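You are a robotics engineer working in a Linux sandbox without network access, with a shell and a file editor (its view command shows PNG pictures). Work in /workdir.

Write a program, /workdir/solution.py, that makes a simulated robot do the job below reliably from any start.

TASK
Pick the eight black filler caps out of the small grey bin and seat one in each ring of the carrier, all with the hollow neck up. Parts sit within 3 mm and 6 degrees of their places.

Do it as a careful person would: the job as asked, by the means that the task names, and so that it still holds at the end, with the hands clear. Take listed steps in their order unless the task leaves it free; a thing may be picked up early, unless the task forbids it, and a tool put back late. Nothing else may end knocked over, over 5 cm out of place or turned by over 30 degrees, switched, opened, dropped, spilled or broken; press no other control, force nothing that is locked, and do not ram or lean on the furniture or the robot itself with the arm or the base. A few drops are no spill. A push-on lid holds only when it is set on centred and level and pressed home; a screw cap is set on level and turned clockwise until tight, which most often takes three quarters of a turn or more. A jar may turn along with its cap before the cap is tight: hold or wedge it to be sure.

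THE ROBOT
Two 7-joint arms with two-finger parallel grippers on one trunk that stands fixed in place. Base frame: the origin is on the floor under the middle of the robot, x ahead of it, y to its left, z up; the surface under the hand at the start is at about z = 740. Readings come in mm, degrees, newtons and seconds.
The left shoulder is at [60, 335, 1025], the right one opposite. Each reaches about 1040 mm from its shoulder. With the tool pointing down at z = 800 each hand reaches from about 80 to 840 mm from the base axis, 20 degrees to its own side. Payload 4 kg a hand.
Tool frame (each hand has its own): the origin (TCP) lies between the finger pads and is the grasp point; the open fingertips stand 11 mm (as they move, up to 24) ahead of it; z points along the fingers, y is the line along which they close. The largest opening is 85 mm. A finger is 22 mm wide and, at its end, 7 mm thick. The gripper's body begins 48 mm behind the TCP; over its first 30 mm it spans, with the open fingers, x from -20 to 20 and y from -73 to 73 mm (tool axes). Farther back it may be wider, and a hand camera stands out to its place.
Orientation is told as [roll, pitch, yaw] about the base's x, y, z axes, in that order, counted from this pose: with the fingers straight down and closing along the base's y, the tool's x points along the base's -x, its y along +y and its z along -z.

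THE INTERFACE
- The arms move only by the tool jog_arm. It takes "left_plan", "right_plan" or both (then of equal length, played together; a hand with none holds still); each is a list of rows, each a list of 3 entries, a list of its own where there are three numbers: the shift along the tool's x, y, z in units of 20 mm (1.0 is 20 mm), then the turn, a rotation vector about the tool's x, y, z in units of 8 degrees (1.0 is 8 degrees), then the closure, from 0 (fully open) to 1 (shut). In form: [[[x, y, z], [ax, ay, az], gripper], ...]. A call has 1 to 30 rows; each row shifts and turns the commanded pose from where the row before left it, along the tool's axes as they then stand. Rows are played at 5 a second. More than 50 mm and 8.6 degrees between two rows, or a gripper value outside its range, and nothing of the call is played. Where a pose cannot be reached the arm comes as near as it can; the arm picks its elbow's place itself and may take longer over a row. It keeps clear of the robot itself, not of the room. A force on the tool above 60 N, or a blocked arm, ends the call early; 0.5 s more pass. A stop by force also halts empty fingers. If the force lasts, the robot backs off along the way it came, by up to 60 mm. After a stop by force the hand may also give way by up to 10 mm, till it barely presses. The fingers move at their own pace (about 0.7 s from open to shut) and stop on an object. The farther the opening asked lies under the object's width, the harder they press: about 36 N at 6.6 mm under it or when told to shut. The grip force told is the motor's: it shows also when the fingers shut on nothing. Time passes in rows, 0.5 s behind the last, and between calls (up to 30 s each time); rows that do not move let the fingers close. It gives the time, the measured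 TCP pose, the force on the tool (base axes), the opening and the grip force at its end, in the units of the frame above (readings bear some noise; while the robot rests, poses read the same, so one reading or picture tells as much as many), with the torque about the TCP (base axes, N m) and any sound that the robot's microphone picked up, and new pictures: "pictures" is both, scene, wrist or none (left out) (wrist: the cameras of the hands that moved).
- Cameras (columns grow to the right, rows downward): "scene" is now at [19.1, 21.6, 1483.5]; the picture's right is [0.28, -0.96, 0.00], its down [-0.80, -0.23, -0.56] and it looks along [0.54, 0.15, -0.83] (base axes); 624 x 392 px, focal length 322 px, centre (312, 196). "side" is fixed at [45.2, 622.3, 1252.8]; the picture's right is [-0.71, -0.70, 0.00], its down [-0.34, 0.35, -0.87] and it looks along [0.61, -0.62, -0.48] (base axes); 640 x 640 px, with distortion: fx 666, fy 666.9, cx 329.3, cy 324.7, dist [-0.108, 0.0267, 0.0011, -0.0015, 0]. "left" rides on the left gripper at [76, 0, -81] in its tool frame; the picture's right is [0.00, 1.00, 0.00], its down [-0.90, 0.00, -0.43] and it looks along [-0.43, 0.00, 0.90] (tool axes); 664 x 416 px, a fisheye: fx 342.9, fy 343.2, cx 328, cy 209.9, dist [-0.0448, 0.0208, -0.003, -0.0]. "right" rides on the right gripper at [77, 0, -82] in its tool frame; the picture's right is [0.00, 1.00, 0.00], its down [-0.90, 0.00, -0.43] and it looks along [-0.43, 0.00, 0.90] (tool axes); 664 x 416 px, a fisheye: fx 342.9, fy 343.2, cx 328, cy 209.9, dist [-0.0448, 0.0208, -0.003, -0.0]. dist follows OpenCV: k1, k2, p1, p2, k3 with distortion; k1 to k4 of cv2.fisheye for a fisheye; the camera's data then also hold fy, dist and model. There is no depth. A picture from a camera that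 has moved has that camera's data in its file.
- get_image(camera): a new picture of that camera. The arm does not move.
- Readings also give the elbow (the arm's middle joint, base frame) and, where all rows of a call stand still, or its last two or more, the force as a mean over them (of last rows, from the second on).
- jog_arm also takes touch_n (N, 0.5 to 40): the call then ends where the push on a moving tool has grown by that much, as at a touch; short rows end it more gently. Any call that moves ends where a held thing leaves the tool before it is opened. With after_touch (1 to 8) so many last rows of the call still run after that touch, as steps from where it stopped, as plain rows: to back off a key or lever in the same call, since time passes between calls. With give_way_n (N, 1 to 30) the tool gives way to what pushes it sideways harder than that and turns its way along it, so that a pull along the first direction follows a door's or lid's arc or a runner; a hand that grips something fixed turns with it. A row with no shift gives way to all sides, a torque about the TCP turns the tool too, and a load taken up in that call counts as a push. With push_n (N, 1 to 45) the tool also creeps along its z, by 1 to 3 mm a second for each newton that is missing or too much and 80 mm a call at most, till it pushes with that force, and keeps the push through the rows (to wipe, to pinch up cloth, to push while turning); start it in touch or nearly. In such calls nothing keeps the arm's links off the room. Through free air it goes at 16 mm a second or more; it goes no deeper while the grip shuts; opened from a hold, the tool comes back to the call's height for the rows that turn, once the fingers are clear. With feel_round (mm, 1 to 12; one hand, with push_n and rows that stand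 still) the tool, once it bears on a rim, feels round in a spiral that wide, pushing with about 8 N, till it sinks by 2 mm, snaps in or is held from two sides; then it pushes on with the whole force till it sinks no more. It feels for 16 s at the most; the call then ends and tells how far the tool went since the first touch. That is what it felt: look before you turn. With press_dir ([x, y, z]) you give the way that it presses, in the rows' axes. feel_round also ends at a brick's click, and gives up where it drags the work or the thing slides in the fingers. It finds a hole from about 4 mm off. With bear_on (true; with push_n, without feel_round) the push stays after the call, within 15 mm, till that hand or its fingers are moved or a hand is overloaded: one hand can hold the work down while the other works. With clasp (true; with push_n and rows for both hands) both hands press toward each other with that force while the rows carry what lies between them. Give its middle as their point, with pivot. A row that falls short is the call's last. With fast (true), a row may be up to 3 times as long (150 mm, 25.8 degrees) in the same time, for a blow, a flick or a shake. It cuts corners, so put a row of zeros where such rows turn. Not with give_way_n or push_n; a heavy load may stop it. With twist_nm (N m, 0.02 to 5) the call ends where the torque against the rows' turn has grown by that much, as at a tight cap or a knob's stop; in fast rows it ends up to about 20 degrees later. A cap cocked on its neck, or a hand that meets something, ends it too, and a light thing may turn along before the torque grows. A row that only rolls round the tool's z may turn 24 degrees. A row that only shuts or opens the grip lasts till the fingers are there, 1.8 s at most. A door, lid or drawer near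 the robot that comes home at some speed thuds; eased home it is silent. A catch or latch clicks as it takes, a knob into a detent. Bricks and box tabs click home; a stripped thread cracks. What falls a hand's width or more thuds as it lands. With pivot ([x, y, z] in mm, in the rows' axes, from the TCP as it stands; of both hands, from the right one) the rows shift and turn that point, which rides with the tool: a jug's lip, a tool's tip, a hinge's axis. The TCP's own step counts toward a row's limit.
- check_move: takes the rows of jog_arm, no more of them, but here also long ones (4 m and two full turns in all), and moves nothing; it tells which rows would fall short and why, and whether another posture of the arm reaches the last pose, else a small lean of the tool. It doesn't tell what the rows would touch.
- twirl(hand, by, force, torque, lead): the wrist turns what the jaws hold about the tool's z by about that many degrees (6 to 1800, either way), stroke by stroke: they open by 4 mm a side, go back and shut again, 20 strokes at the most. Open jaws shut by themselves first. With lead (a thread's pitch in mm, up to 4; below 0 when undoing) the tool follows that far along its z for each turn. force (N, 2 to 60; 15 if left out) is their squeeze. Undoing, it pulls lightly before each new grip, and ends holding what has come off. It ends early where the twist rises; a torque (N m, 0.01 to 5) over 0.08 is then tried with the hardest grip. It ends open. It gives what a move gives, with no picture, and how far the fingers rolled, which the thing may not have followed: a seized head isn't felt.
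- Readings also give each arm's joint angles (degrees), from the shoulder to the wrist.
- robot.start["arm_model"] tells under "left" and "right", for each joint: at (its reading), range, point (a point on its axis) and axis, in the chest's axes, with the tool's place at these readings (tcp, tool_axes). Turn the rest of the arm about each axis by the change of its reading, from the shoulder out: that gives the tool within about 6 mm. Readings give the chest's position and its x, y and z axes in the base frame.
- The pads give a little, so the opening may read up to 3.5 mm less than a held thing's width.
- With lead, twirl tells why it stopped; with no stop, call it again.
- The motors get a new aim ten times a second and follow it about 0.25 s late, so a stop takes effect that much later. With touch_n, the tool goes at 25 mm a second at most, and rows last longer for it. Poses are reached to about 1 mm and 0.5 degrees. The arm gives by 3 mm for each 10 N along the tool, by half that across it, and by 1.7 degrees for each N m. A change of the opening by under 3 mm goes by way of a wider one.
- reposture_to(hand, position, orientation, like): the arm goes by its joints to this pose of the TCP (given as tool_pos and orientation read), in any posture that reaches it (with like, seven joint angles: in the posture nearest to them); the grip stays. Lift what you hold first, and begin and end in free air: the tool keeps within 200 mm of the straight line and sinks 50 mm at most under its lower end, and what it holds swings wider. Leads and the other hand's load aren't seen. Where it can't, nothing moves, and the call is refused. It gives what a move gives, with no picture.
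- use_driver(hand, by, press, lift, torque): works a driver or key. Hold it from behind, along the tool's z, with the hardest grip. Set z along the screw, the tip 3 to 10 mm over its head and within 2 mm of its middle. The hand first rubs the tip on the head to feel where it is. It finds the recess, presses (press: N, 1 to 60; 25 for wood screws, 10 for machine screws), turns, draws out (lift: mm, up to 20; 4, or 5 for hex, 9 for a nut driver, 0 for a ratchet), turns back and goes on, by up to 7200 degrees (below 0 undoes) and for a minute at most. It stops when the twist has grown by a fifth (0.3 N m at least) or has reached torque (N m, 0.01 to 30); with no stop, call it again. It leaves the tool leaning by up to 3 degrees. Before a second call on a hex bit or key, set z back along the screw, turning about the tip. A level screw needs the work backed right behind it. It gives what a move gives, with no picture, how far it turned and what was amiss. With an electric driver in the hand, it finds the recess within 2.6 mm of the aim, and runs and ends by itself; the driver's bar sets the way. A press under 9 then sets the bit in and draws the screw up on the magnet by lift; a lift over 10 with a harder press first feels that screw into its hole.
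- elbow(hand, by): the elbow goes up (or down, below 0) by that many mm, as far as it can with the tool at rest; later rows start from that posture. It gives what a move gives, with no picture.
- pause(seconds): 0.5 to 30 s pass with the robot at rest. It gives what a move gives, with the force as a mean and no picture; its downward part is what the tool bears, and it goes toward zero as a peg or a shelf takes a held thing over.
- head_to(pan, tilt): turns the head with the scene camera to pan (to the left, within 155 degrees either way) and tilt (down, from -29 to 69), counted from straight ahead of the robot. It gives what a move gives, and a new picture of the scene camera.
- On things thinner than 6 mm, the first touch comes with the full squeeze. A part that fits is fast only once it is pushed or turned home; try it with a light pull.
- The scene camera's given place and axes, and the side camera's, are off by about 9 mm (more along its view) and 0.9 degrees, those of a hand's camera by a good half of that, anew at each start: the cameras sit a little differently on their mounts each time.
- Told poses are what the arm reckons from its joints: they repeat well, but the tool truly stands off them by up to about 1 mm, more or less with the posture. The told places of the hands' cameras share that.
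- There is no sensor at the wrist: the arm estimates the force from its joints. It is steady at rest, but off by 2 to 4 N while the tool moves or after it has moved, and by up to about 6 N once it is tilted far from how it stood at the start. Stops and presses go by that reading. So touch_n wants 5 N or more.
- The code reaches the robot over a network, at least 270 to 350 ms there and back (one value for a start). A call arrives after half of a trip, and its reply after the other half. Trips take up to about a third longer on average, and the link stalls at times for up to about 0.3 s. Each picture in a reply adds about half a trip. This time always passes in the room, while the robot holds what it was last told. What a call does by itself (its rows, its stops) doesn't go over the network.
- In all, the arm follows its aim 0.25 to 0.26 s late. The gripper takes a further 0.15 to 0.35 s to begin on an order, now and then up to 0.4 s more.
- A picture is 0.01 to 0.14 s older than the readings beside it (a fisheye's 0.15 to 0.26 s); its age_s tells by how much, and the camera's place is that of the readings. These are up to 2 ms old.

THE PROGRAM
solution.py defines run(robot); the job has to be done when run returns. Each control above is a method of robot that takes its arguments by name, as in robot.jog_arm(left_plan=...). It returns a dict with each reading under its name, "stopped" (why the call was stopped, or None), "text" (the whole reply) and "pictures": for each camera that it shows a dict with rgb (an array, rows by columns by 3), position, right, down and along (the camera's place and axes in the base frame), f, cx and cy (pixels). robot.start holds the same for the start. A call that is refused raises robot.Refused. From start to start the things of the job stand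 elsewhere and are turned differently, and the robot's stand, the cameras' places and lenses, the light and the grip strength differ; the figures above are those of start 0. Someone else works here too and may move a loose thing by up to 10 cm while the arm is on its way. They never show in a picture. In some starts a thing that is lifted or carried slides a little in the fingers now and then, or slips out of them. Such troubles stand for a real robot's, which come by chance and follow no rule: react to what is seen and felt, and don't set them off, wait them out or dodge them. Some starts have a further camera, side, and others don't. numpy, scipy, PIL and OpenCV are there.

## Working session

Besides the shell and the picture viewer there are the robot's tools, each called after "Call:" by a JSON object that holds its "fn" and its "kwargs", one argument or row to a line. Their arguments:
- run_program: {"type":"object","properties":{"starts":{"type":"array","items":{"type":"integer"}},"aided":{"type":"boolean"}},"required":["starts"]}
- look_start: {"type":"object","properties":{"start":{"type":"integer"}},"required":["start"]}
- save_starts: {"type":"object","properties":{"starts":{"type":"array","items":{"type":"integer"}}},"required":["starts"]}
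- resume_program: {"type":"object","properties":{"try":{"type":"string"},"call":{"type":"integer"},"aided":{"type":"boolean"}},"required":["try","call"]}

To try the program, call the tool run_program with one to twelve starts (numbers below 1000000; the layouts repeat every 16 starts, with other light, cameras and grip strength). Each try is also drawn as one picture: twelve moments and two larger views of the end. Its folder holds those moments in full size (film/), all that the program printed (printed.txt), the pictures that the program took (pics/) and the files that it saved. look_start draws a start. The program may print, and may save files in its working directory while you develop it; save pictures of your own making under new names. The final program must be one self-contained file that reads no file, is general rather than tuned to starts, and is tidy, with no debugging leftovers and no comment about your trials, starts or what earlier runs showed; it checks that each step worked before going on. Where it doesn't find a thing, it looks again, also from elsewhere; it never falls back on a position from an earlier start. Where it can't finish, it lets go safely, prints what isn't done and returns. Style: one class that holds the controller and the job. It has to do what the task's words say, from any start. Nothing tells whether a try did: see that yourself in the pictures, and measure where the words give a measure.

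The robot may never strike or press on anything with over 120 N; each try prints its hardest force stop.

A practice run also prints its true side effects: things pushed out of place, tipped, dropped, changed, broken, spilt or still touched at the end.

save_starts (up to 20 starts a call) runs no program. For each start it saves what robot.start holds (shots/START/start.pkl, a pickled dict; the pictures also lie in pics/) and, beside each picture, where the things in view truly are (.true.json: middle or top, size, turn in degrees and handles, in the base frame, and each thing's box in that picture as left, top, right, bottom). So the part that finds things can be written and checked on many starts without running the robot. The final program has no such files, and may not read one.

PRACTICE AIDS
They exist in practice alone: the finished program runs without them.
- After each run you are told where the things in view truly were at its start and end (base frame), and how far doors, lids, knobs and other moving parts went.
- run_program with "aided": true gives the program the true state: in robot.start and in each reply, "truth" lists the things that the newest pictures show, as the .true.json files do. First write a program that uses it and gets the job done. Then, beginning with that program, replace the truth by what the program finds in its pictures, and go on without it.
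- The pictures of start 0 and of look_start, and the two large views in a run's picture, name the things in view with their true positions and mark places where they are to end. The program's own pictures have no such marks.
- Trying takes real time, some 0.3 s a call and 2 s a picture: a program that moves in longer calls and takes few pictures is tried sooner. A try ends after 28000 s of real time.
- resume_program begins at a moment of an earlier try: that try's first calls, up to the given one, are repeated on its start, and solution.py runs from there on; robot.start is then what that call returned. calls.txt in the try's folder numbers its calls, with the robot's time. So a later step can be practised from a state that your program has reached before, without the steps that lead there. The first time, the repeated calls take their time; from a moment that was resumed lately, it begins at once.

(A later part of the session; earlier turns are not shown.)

View /workdir/v/sc0.png

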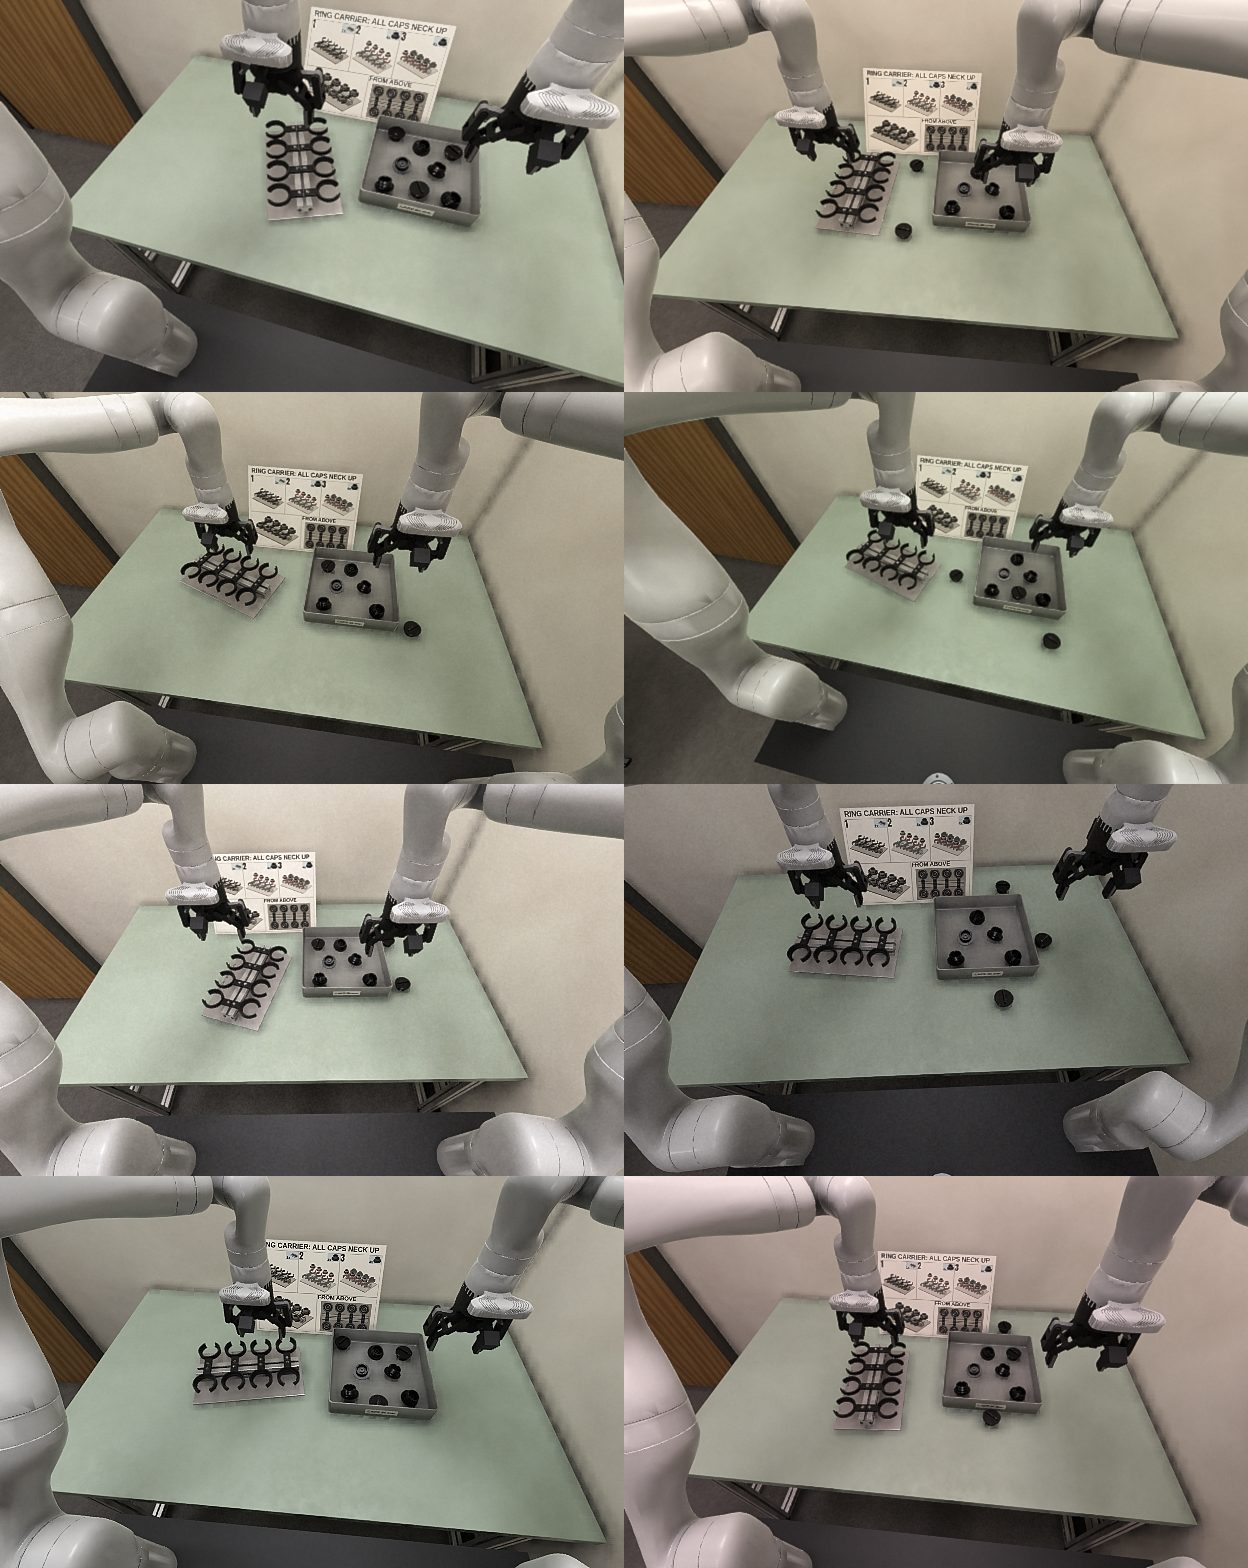

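View /workdir/v/sc1.png

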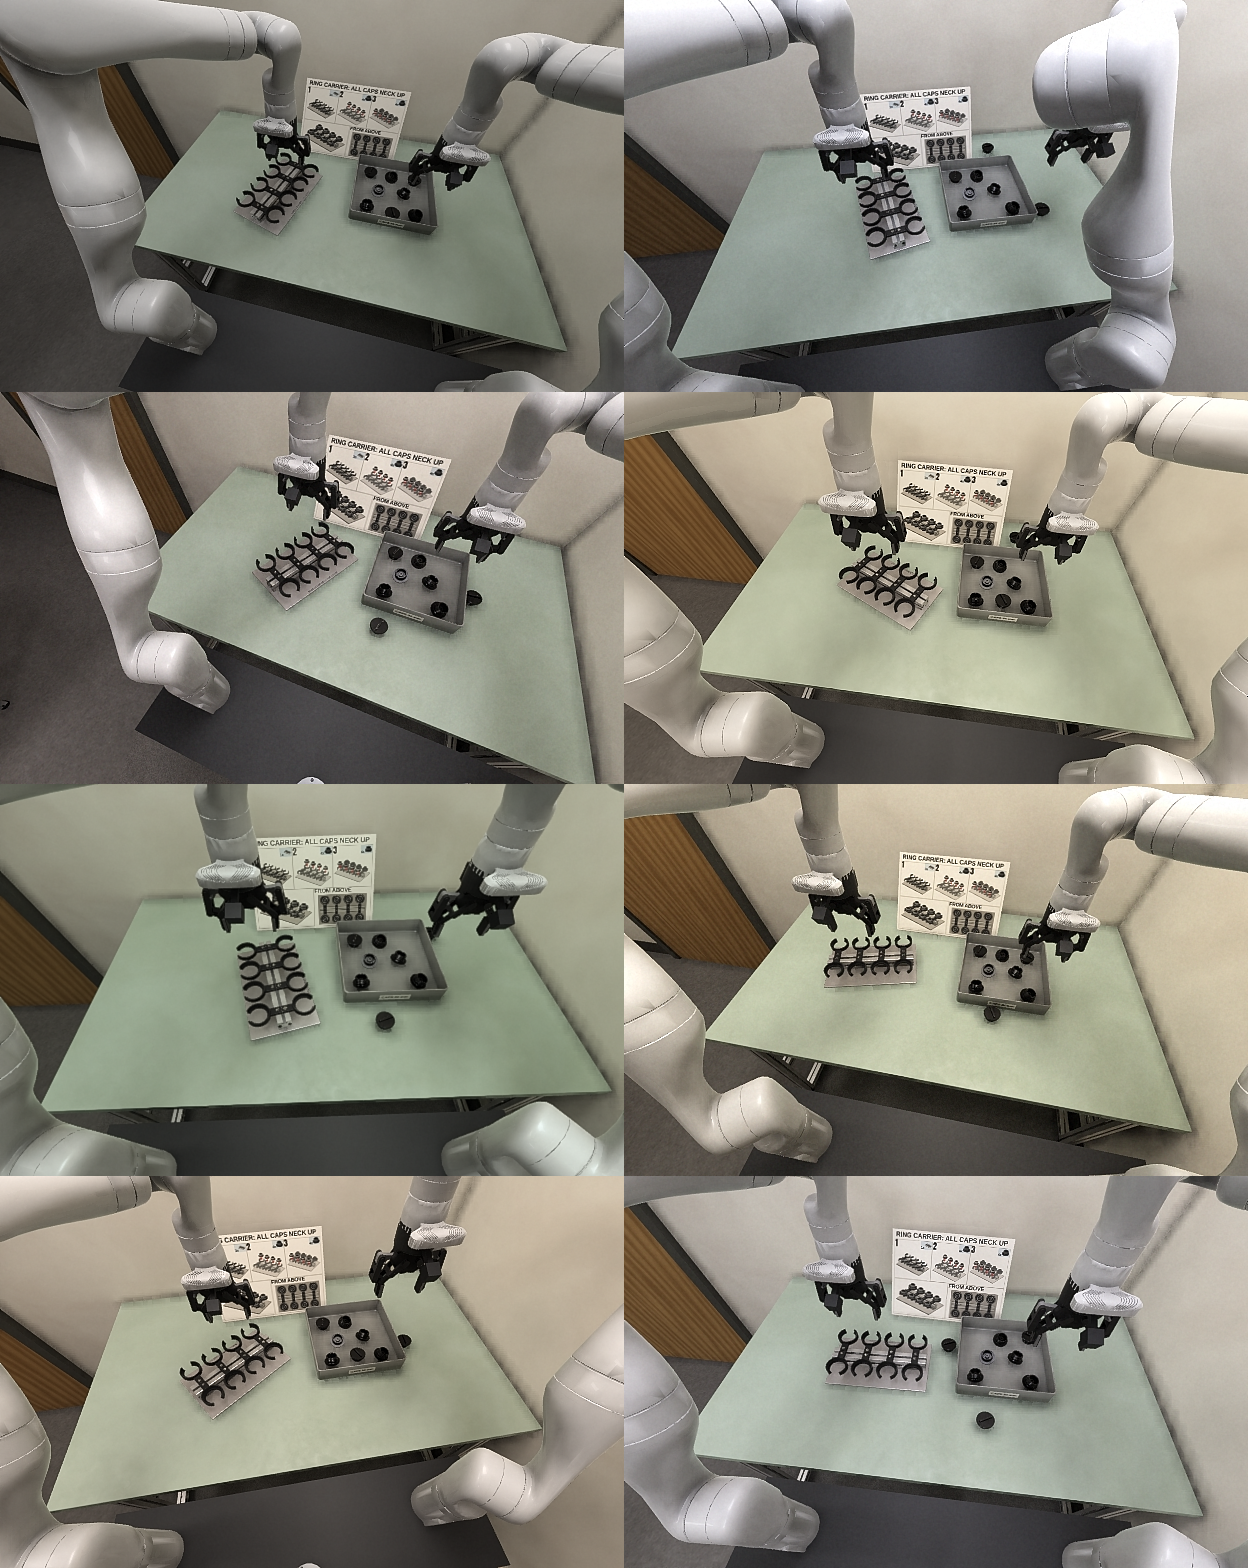

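View /workdir/v/a.png

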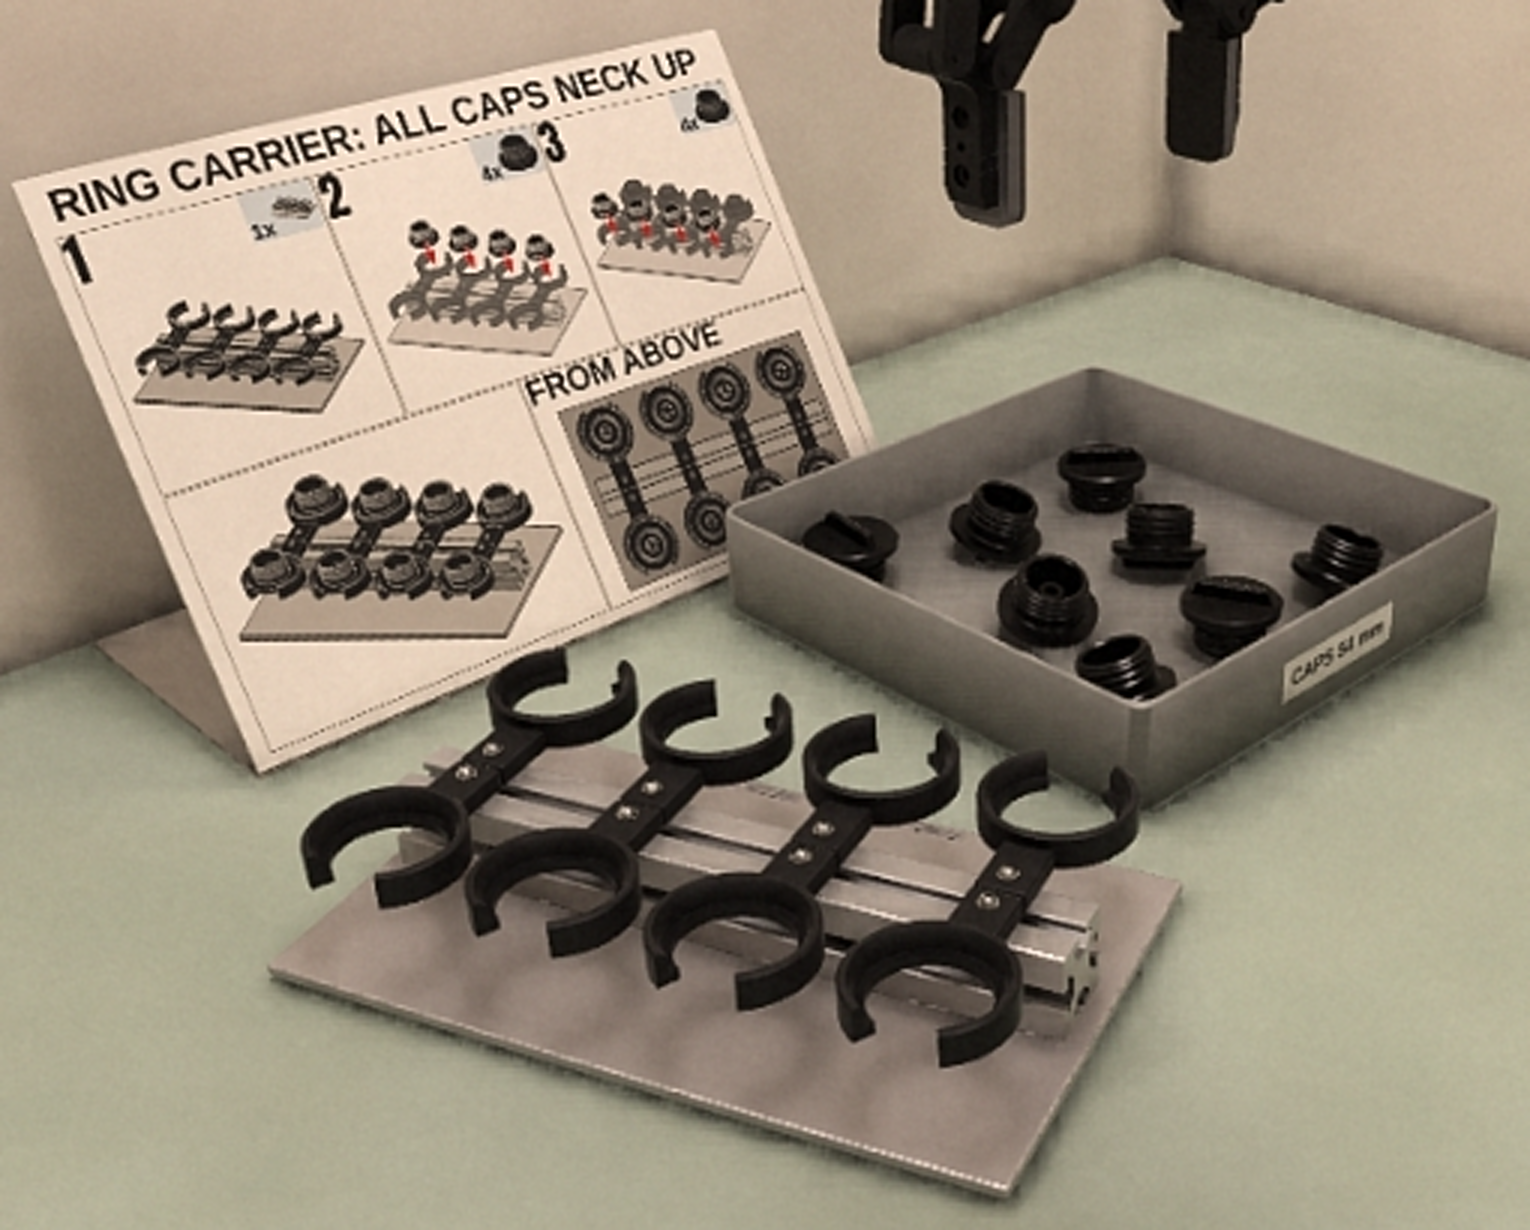

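```bash
cd /workdir; mkdir -p dev; cat > dev/base.py <<'EOF'
import numpy as np, pickle, time
from scipy.spatial.transform import Rotation as Rot
R0=np.diag([-1.,1.,-1.])
def ori(rpy): return Rot.from_euler('xyz',rpy,degrees=True).as_matrix()@R0
def rpy(R): return Rot.from_matrix(R@R0.T).as_euler('xyz',degrees=True)
class X:
    def __init__(s,robot):
        s.r=robot; s.last=robot.start; s.g={'left':0.,'right':0.}; s.log=[]
    def pose(s,h): return np.array(s.last[h+'_tool_pos']),ori(s.last[h+'_orientation'])
    def rows(s,h,p,R,g,step=40.,ang=7.5,p0=None,Ra=None):
        if p0 is None: p0,Ra=s.pose(h)
        rv=Rot.from_matrix(Ra.T@R).as_rotvec()
        n=int(max(1,np.ceil(np.linalg.norm(p-p0)/step),np.ceil(np.degrees(np.linalg.norm(rv))/ang)))
        out=[];Rc=Ra
        for i in range(n):
            out.append([(Rc.T@(p-p0)/n/20).tolist(),(np.degrees(rv)/n/8).tolist(),g])
            Rc=Rc@Rot.from_rotvec(rv/n).as_matrix()
        return out
    def move(s,h,p,R,g=None,pic='none',step=40.,hold=0,**k):
        if g is None: g=s.g[h]
        s.g[h]=g
        rows=s.rows(h,np.array(p,float),R,g,step)+[[[0,0,0],[0,0,0],g]]*hold
        while rows:
            part,rows=rows[:30],rows[30:]
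            s.last=s.r.jog_arm(**{h+'_plan':part},pictures=pic if not rows else 'none',**k)
        q,Q=s.pose(h)
        print(h,'goal',np.round(p,1),np.round(rpy(R),1),'err',np.round(q-p,1),round(np.degrees(Rot.from_matrix(Q.T@R).magnitude()),2),'q',s.last[h+'_joint angles'],'F',s.last[h+'_force'],'w',s.last[h+'_gripper_width'],s.last[h+'_finger_force'],s.last['stopped'],'t',s.last['t'])
        return s.last
    def snap(s,h,tag=''):
        r=s.r.get_image(camera=h)
        s.log.append(dict(tag=tag,hand=h,reply=r,last={k:v for k,v in s.last.items() if k!='pictures'}))
        return r
    def save(s):
        pickle.dump(s.log,open('log.pkl','wb'))
CAM=np.array([76.,0,-81]); LOOK=np.array([-.43,0,.903])
def view(target,dist,yaw,pitch):
    R=Rot.from_euler('z',yaw,degrees=True).as_matrix()@Rot.from_euler('y',pitch,degrees=True).as_matrix()@R0
    return np.array(target,float)-R@(CAM+LOOK*dist),R
EOF
cat dev/base.py > solution.py; cat >> solution.py <<'EOF'
def run(robot):
    x=X(robot)
    print(robot.start.keys()); print(robot.start.get('truth'))
    for k,(yaw,pitch,d) in enumerate([(0,25,300),(0,0,300),(60,10,280),(120,10,280),(-60,10,280),(0,25,220)]):
        p,R=view([588,221,800],d,yaw,pitch)
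        print(robot.check_move(left_plan=x.rows('left',p,R,0,1000,400))['text'])
        r=x.move('left',p,R,hold=1)
        if k==0: print(r['text'])
        r=x.snap('left','carrier')
        if k==0: print(r.keys(),r['text'])
    x.move('left',[400,300,1050],ori([0,0,0]))
    for tgt,yaw,pitch,d in [([672,-110,760],0,0,330),([593,-114,760],0,25,190),([593,-114,760],0,0,210),([593,-114,760],60,0,210),([593,-114,760],-60,0,210),([630,-90,760],0,-20,220)]:
        p,R=view(tgt,d,yaw,pitch)
        x.move('right',p,R,hold=1)
        x.snap('right','caps')
    x.save()
EOF
python3 -c "
import sys; sys.path.insert(0,'dev')
from base import *
for a in [([588,221,800],300,0,25),([588,221,800],220,0,25),([593,-114,760],190,0,25),([593,-114,760],210,0,0),([630,-90,760],220,0,-20)]:
    p,R=view(*a); print(p.round(),R[:,2].round(2),(R@LOOK).round(2))
"
```

```text
[620. 221. 995.] [-0.42  0.   -0.91] [ 0.01  0.   -1.  ]
[621. 221. 914.] [-0.42  0.   -0.91] [ 0.01  0.   -1.  ]
[ 626. -114.  844.] [-0.42  0.   -0.91] [ 0.01  0.   -1.  ]
[ 579. -114.  869.] [ 0.  0. -1.] [ 0.43  0.   -0.9 ]
[572. -90. 864.] [ 0.34  0.   -0.94] [ 0.71  0.   -0.7 ]
```

Call:
{"fn": "run_program", "kwargs": {
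  "starts": [0],
  "aided": true
}}

```text
start 0: the program ran to its end; ended at 48 s after 31 calls; force stops 0; side effects: none; picture: runs/002_start0/film.png
truly, at the start (base frame, mm): ring carrier middle [588.0, 221.0, 772.0], turned 22.0 degrees; black filler cap middle [588.0, -22.0, 762.0], turned -70.0 degrees; black filler cap middle [593.0, -114.0, 762.0], turned 25.0 degrees; black filler cap middle [584.0, -200.0, 762.0], turned 160.0 degrees; black filler cap middle [671.0, -59.0, 762.0], turned 70.0 degrees; black filler cap middle [679.0, -157.0, 762.0], turned -140.0 degrees; black filler cap middle [791.0, -27.0, 762.0], turned 174.0 degrees; black filler cap middle [756.0, -108.0, 762.0], turned 115.0 degrees; black filler cap middle [758.0, -198.0, 762.0], turned 50.0 degrees; small parts bin middle [672.0, -110.0, 770.0], turned -90.0 degrees
truly, at the end (base frame, mm): ring carrier middle [588.0, 221.0, 772.0], turned 22.0 degrees; black filler cap middle [588.0, -22.0, 762.0], turned -70.0 degrees; black filler cap middle [593.0, -114.0, 762.0], turned 25.0 degrees; black filler cap middle [584.0, -200.0, 762.0], turned 160.0 degrees; black filler cap middle [671.0, -59.0, 762.0], turned 70.0 degrees; black filler cap middle [679.0, -157.0, 762.0], turned -140.0 degrees; black filler cap middle [791.0, -27.0, 762.0], turned 174.0 degrees; black filler cap middle [756.0, -108.0, 762.0], turned 115.0 degrees; black filler cap middle [758.0, -198.0, 762.0], turned 50.0 degrees; small parts bin middle [672.0, -110.0, 770.0], turned -90.0 degrees; leaflet middle [942.0, 95.0, 873.0], turned -90.0 degrees
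84.6, 12.2, 83.4, 144.6]
right_elbow: [175.9, -358.1, 1428.0]
left joints allow a turn about the tool's z of: [10.0, -350.0]
chest position: [-0.0, -0.0, 1024.8]
chest axes: [[1.0, 0.0, 0.0], [0.0, 1.0, 0.0], [0.0, 0.0, 1.0]]
head pan, tilt: [16.0, 56.0]
dict_keys(['stopped', 'text', 'taken', 'truth', 'pictures']) taken
every row is in reach
left goal [535.  221.  989.9] [0. 0. 0.] err [-0.2  0.1  0.7] 0.25 q [-0.4, 28.4, -20.9, 81.5, 10.1, 71.8, 158.8] F [-0.2, -1.9, 0.5] w 85.1 0.1 None t 5.9
every row is in reach
left goal [581.1 209.  976.9] [ 0. 10. 60.] err [ 0.4  0.2 -0.6] 0.16 q [2.7, 37.0, -9.5, 68.4, -3.7, 78.5, 110.4] F [0.1, -0.7, -0.2] w 85.1 0.0 None t 9.8
every row is in reach
left goal [594.9 209.  976.9] [  0.  10. 120.] err [-0.  -0.6 -0. ] 0.3 q [11.3, 31.1, 5.3, 78.1, -11.9, 65.6, 57.4] F [0.7, -1.5, -1.3] w 85.1 0.0 None t 13.3
every row is in reach
left goal [581.1 233.  976.9] [ -0.  10. -60.] err [ 0.4  0.2 -0. ] 0.4 q [39.3, 44.7, 53.0, 66.8, -25.0, 87.1, -112.6] F [0.1, -1.1, 1.1] w 85.1 0.1 None t 20.0
left hand would fall short: row 1 (row 1: joint 6, 7 at its end (1 is at the shoulder); short by 3.0 mm and 3.0 degrees; another posture of the arm reaches the last pose)
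left goal [620.9 221.  914.5] [ 0. 25.  0.] err [-3.3  0.3  1.4] 2.32 q [18.4, 67.1, 47.3, 27.7, -41.2, 117.6, -175.7] F [0.6, -0.9, 1.7] w 85.1 0.0 None t 23.6
left goal [ 400  300 1050] [0. 0. 0.] err [ 0.4  0.7 -0.8] 0.3 q [67.6, 9.3, 73.4, 102.1, -9.3, 75.2, -171.8] F [0.0, -1.5, 0.1] w 85.1 0.1 None t 27.4
right goal [ 606.1 -110.   977. ] [0. 0. 0.] err [ 0.1 -0.4 -0.2] 0.1 q [6.1, 46.4, -37.7, 57.3, 26.4, 83.8, 142.9] F [-0.2, -0.3, -0.9] w 85.1 0.1 None t 29.9
right goal [ 626.1 -114.   844.5] [ 0. 25.  0.] err [-1.3  0.1  1.5] 0.47 q [16.2, 79.7, -17.3, 6.4, 8.2, 117.5, 159.1] F [0.7, 0.0, 0.3] w 85.1 0.1 None t 32.7
right goal [ 578.7 -114.   868.6] [0. 0. 0.] err [ 0.4 -0.3  0.2] 0.14 q [9.5, 45.9, -24.6, 75.4, 19.5, 62.9, 143.7] F [0.0, -0.4, -0.9] w 85.1 0.1 None t 35.6
right goal [ 585.8 -126.4  868.6] [ 0.  0. 60.] err [ 0.4 -0.6 -0.7] 0.37 q [-9.8, 73.3, -89.0, 74.1, 74.0, 93.8, 175.4] F [0.6, 0.1, -0.2] w 85.1 0.0 None t 39.1
right goal [ 585.8 -101.6  868.6] [  0.   0. -60.] err [-1.   1.4  0.4] 0.25 q [-5.6, 65.8, -74.9, 71.6, 62.0, 84.5, 58.8] F [0.5, -0.6, 0.7] w 85.1 0.0 None t 44.1
right goal [572.3 -90.  864.2] [  0. -20.   0.] err [-0.2 -0.1 -0.3] 0.28 q [-8.2, 62.5, -77.7, 96.5, 84.1, 74.3, 92.6] F [0.7, 0.1, -0.5] w 85.1 0.0 None t 47.5
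```

```bash
cd /workdir; ls runs/002_start0 runs/002_start0/pics; head -c 3500 runs/002_start0/printed.txt | tail -c 1800; cat runs/002_start0/calls.txt | head -8; python3 -c "
import pickle,cv2,numpy as np
L=pickle.load(open('runs/002_start0/log.pkl','rb'))
ims=[l['reply']['pictures'][l['hand']]['rgb'][:,:,::-1] for l in L]
cv2.imwrite('v/a.png',np.vstack([np.hstack(ims[i*2:i*2+2]) for i in range(3)]))
cv2.imwrite('v/b.png',np.vstack([np.hstack(ims[6+i*2:6+i*2+2]) for i in range(3)]))
"
```

```text
runs/002_start0:
calls.txt
film
film.png
log.pkl
pics
printed.txt
solution.py

runs/002_start0/pics:
000_left.json
000_left.png
000_right.json
000_right.png
000_scene.json
000_scene.png
000_side.json
000_side.png
003_left.json
003_left.png
007_left.json
007_left.png
010_left.json
010_left.png
014_left.json
014_left.png
018_left.json
018_left.png
021_left.json
021_left.png
025_right.json
025_right.png
028_right.json
028_right.png
030_right.json
030_right.png
033_right.json
033_right.png
035_right.json
035_right.png
038_right.json
038_right.png
tilt': 0, 'foot_top_z': [745.0, 780.0]}, {'name': 'small parts bin', 'centre': [672.0, -110.0, 770.0], 'size': [300.0, 300.0, 60.0], 'yaw': -90.0, 'tilt': 0, 'foot_top_z': [740.0, 800.0]}]
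left hand would fall short: row 1 (row 1: joint 6 at its end (1 is at the shoulder); short by 26.0 mm and 3.0 degrees; no clear posture reaches the last pose from here; it does with the tool turned by [0.0, -15.0, 0.0] degrees about the base axes)
left goal [620.2 221.  994.5] [ 0. 25.  0.] err [-24.2  -3.5  10.7] 3.0 q [8.3, 56.3, -6.5, 27.8, 0.7, 117.5, 167.2] F [0.6, -2.3, 0.8] w 85.1 0.1 None t 3.0
t: 3.0
left_tool_pos: [596.0, 217.5, 1005.2]
left_orientation: [0.1, 22.0, 0.1]
left_force: [0.6, -2.3, 0.8]
left_moment: [0.37, 0.15, -0.2]
left_gripper_width: 85.1
left_finger_force: 0.1
left_joint angles: [8.3, 56.3, -6.5, 27.8, 0.7, 117.5, 167.2]
left_elbow: [407.1, 285.1, 1259.0]
left hand out of reach, approached as far as the arm can: row 6 (row 6: joint 6 at its end (1 is at the shoulder); short by 27.0 mm and 3.0 degrees)
right_tool_pos: [426.1, -171.1, 1084.5]
right_orientation: [0.0, 0.0, 0.1]
right_force: [0.7, 0.8, -0.1]
right_moment: [0.02, -0.06, -0.28]
right_gripper_width: 85.1
right_finger_force: 0.1
right_joint angles: [-10.3, 17.1, -45.7, 84.6, 12.2, 83.4, 144.6]
right_elbow: [175.9, -358.1, 1428.0]
left joints allow a turn about the tool's z of: [10.0, -350.0]
chest position: [-0.0, -0.0, 1024.8]
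chest axes: [[1.0, 0.0, 0.0], [0.0, 1.0, 0.0], [0.0, 0.0, 1.0]]
head pan, tilt: [16.0, 56.0]
dict_keys(['stopped', 'text', 'taken', 'truth', 'pictures']) taken
every row is in reach
left goal [535.  221.  989.9] [0. 0. 0.] err [-0.2  0.1  0.7] 0.25 q [-0.4, 28.4, -20.9, 81.5, 10.1, 71.8, 158.8] F [-0.2, -1.9, 0.5] w 85.1 0.1 None t 5.9
every row is in reach
left goal [581.1 1 0.2 s check_move
2 3.0 s jog_arm
3 3.4 s get_image
4 4.0 s check_move
5 5.9 s jog_arm
6 6.4 s get_image
7 6.9 s check_move
8 9.8 s jog_arm
```

View /workdir/v/a.png

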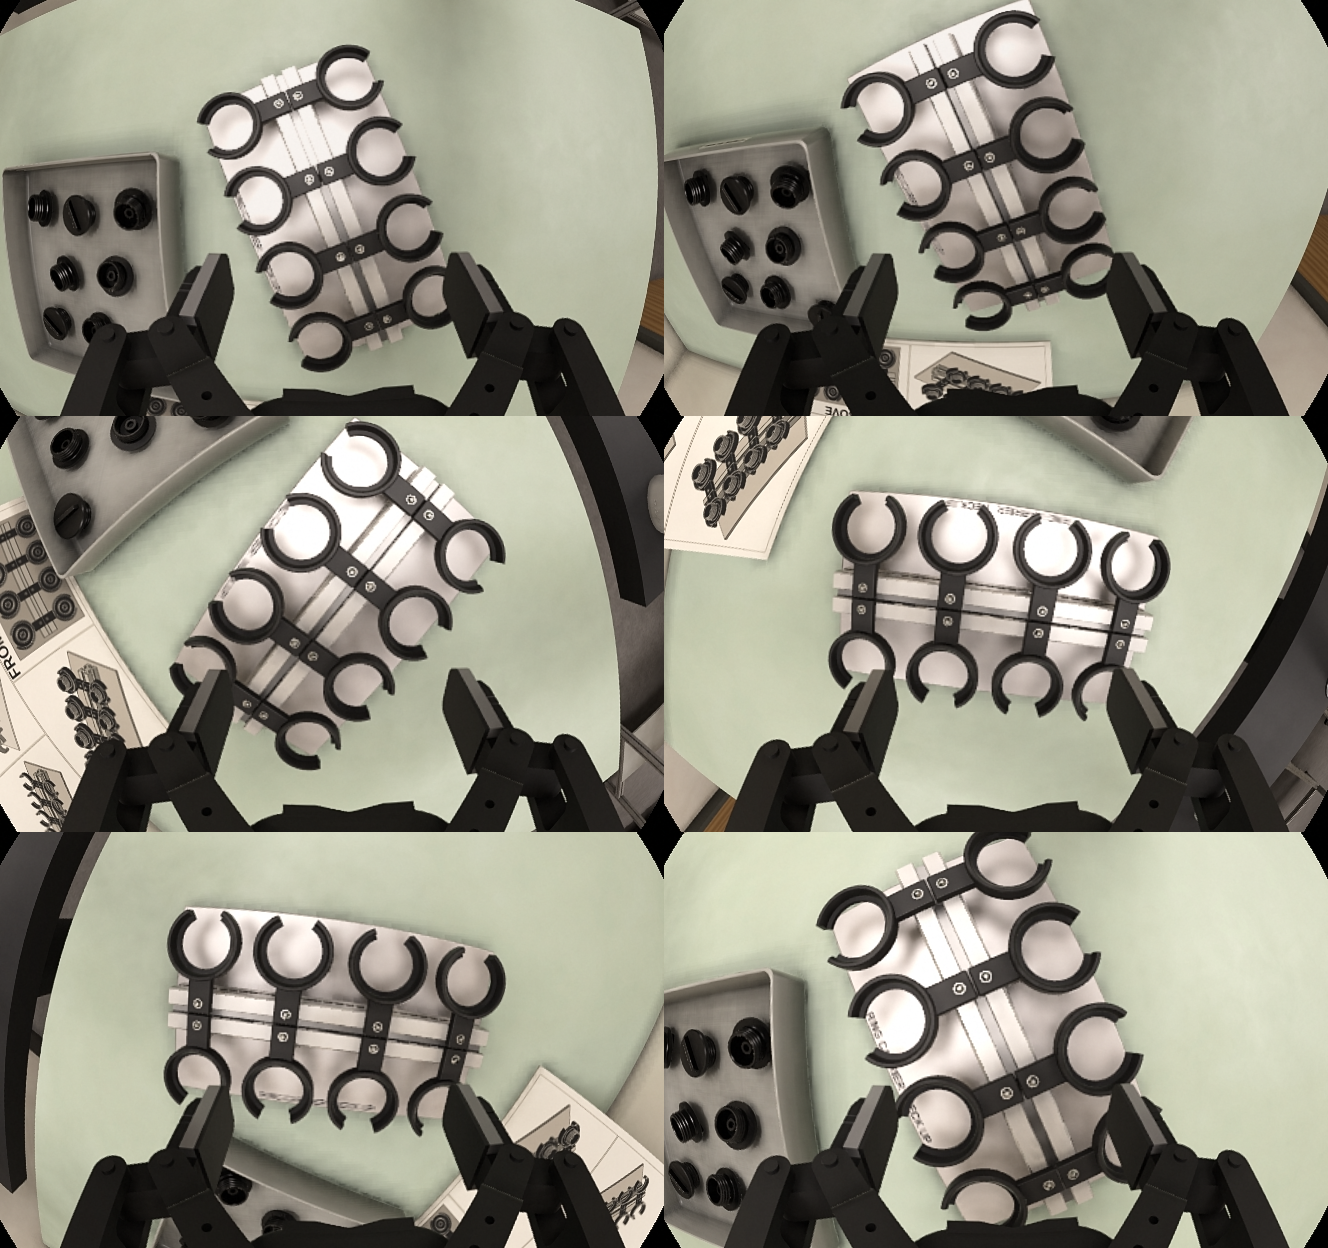

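View /workdir/v/b.png

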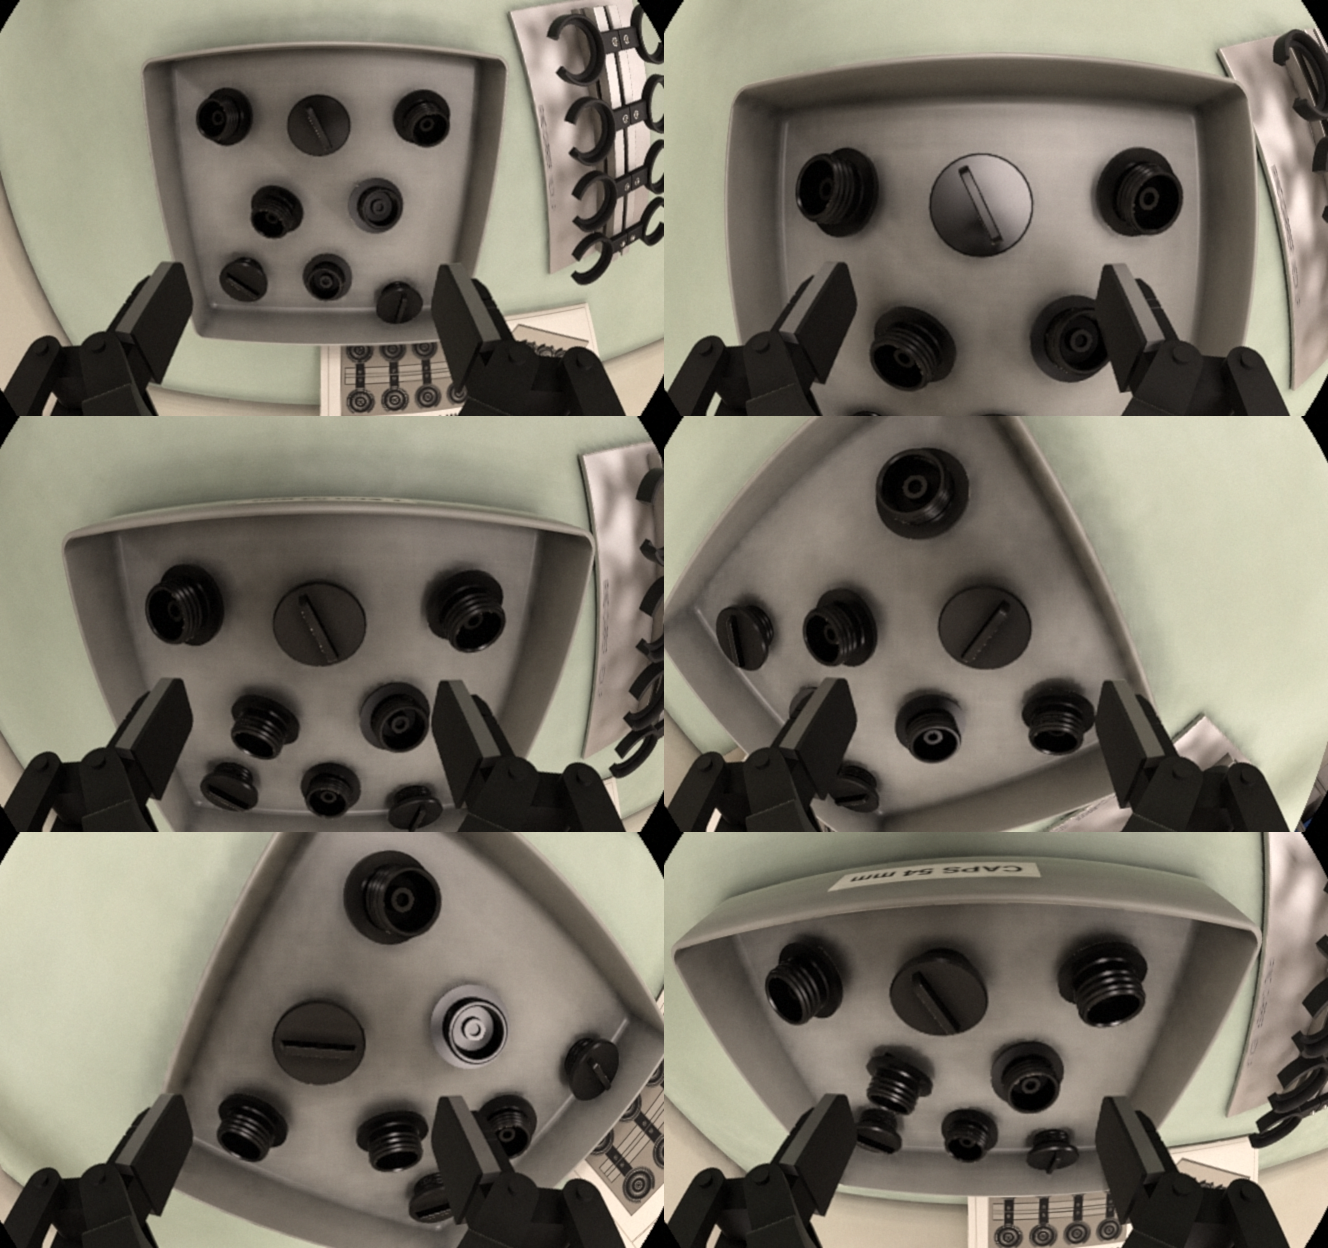

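View /workdir/runs/002_start0/film.png

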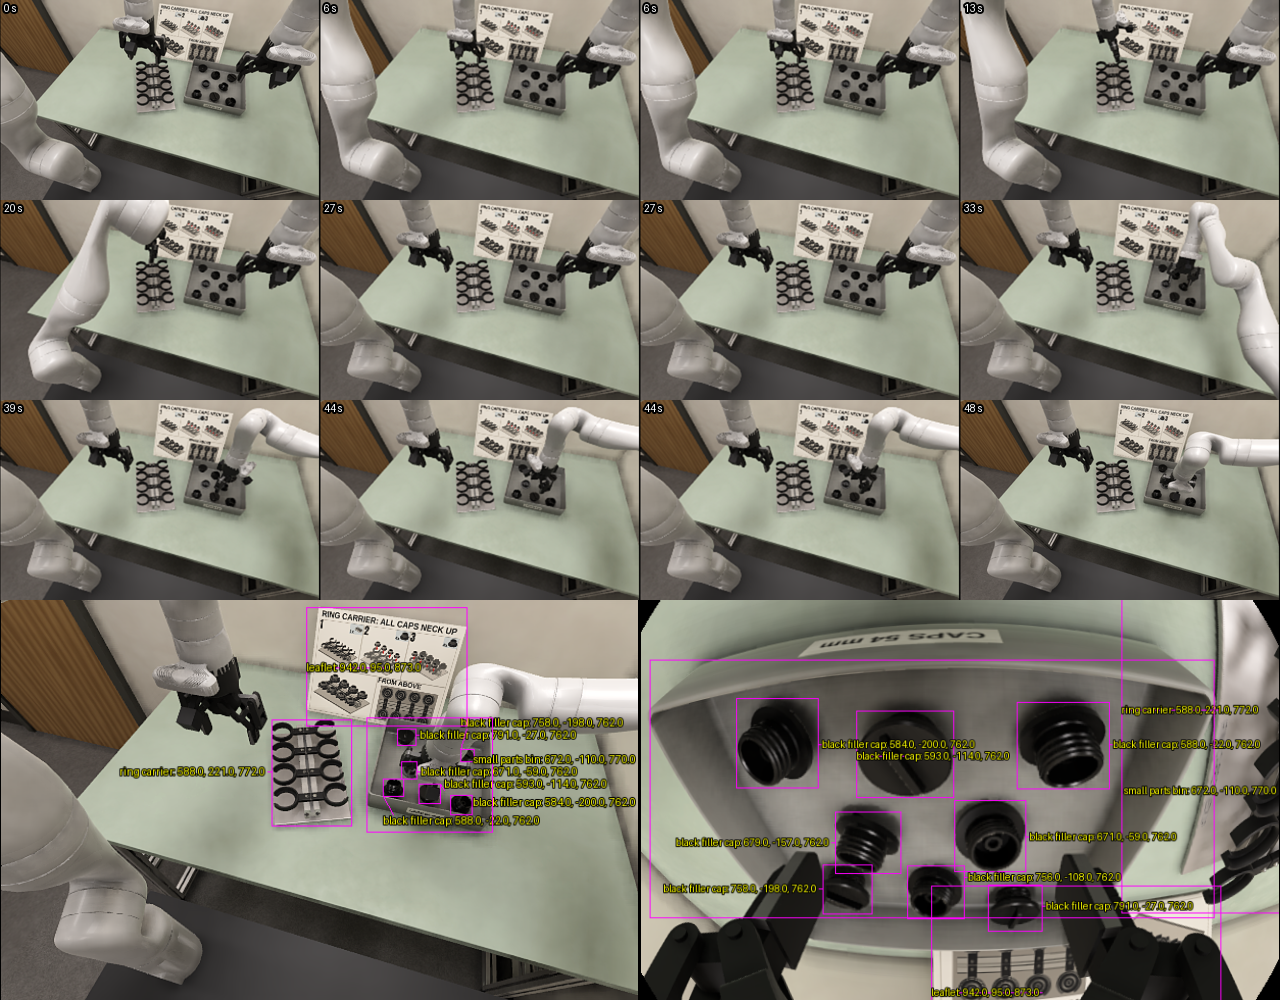

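```bash
cd /workdir; cat > dev/viz.py <<'EOF'
import cv2,numpy as np,pickle
def gam(im,g=0.55): return (255*(im/255.)**g).astype(np.uint8)
def crop(im,x0,y0,x1,y1,k,g=0.55):
    return cv2.resize(gam(im[y0:y1,x0:x1],g),None,fx=k,fy=k,interpolation=cv2.INTER_CUBIC)
def tile(ims,n):
    h=max(i.shape[0] for i in ims);w=max(i.shape[1] for i in ims)
    ims=[np.pad(i,((0,h-i.shape[0]),(0,w-i.shape[1]),(0,0))) for i in ims]
    while len(ims)%n: ims.append(np.zeros_like(ims[0]))
    return np.vstack([np.hstack(ims[i:i+n]) for i in range(0,len(ims),n)])
EOF
python3 -c "
import sys; sys.path.insert(0,'dev')
from viz import *
L=pickle.load(open('runs/002_start0/log.pkl','rb'))
ims=[l['reply']['pictures'][l['hand']]['rgb'][:,:,::-1] for l in L]
cv2.imwrite('v/a.png',tile([crop(ims[5],140,0,490,230,4),crop(ims[6],520,0,664,300,3)],1)[:920+0])
cv2.imwrite('v/b.png',tile([crop(ims[11],85,95,200,205,4),crop(ims[11],375,95,490,205,4),crop(ims[11],215,105,330,215,4),crop(ims[7],260,150,375,260,4),crop(ims[10],410,140,525,250,4),crop(ims[9],195,20,310,130,4)],3))
"
```

```text
(no output)
```

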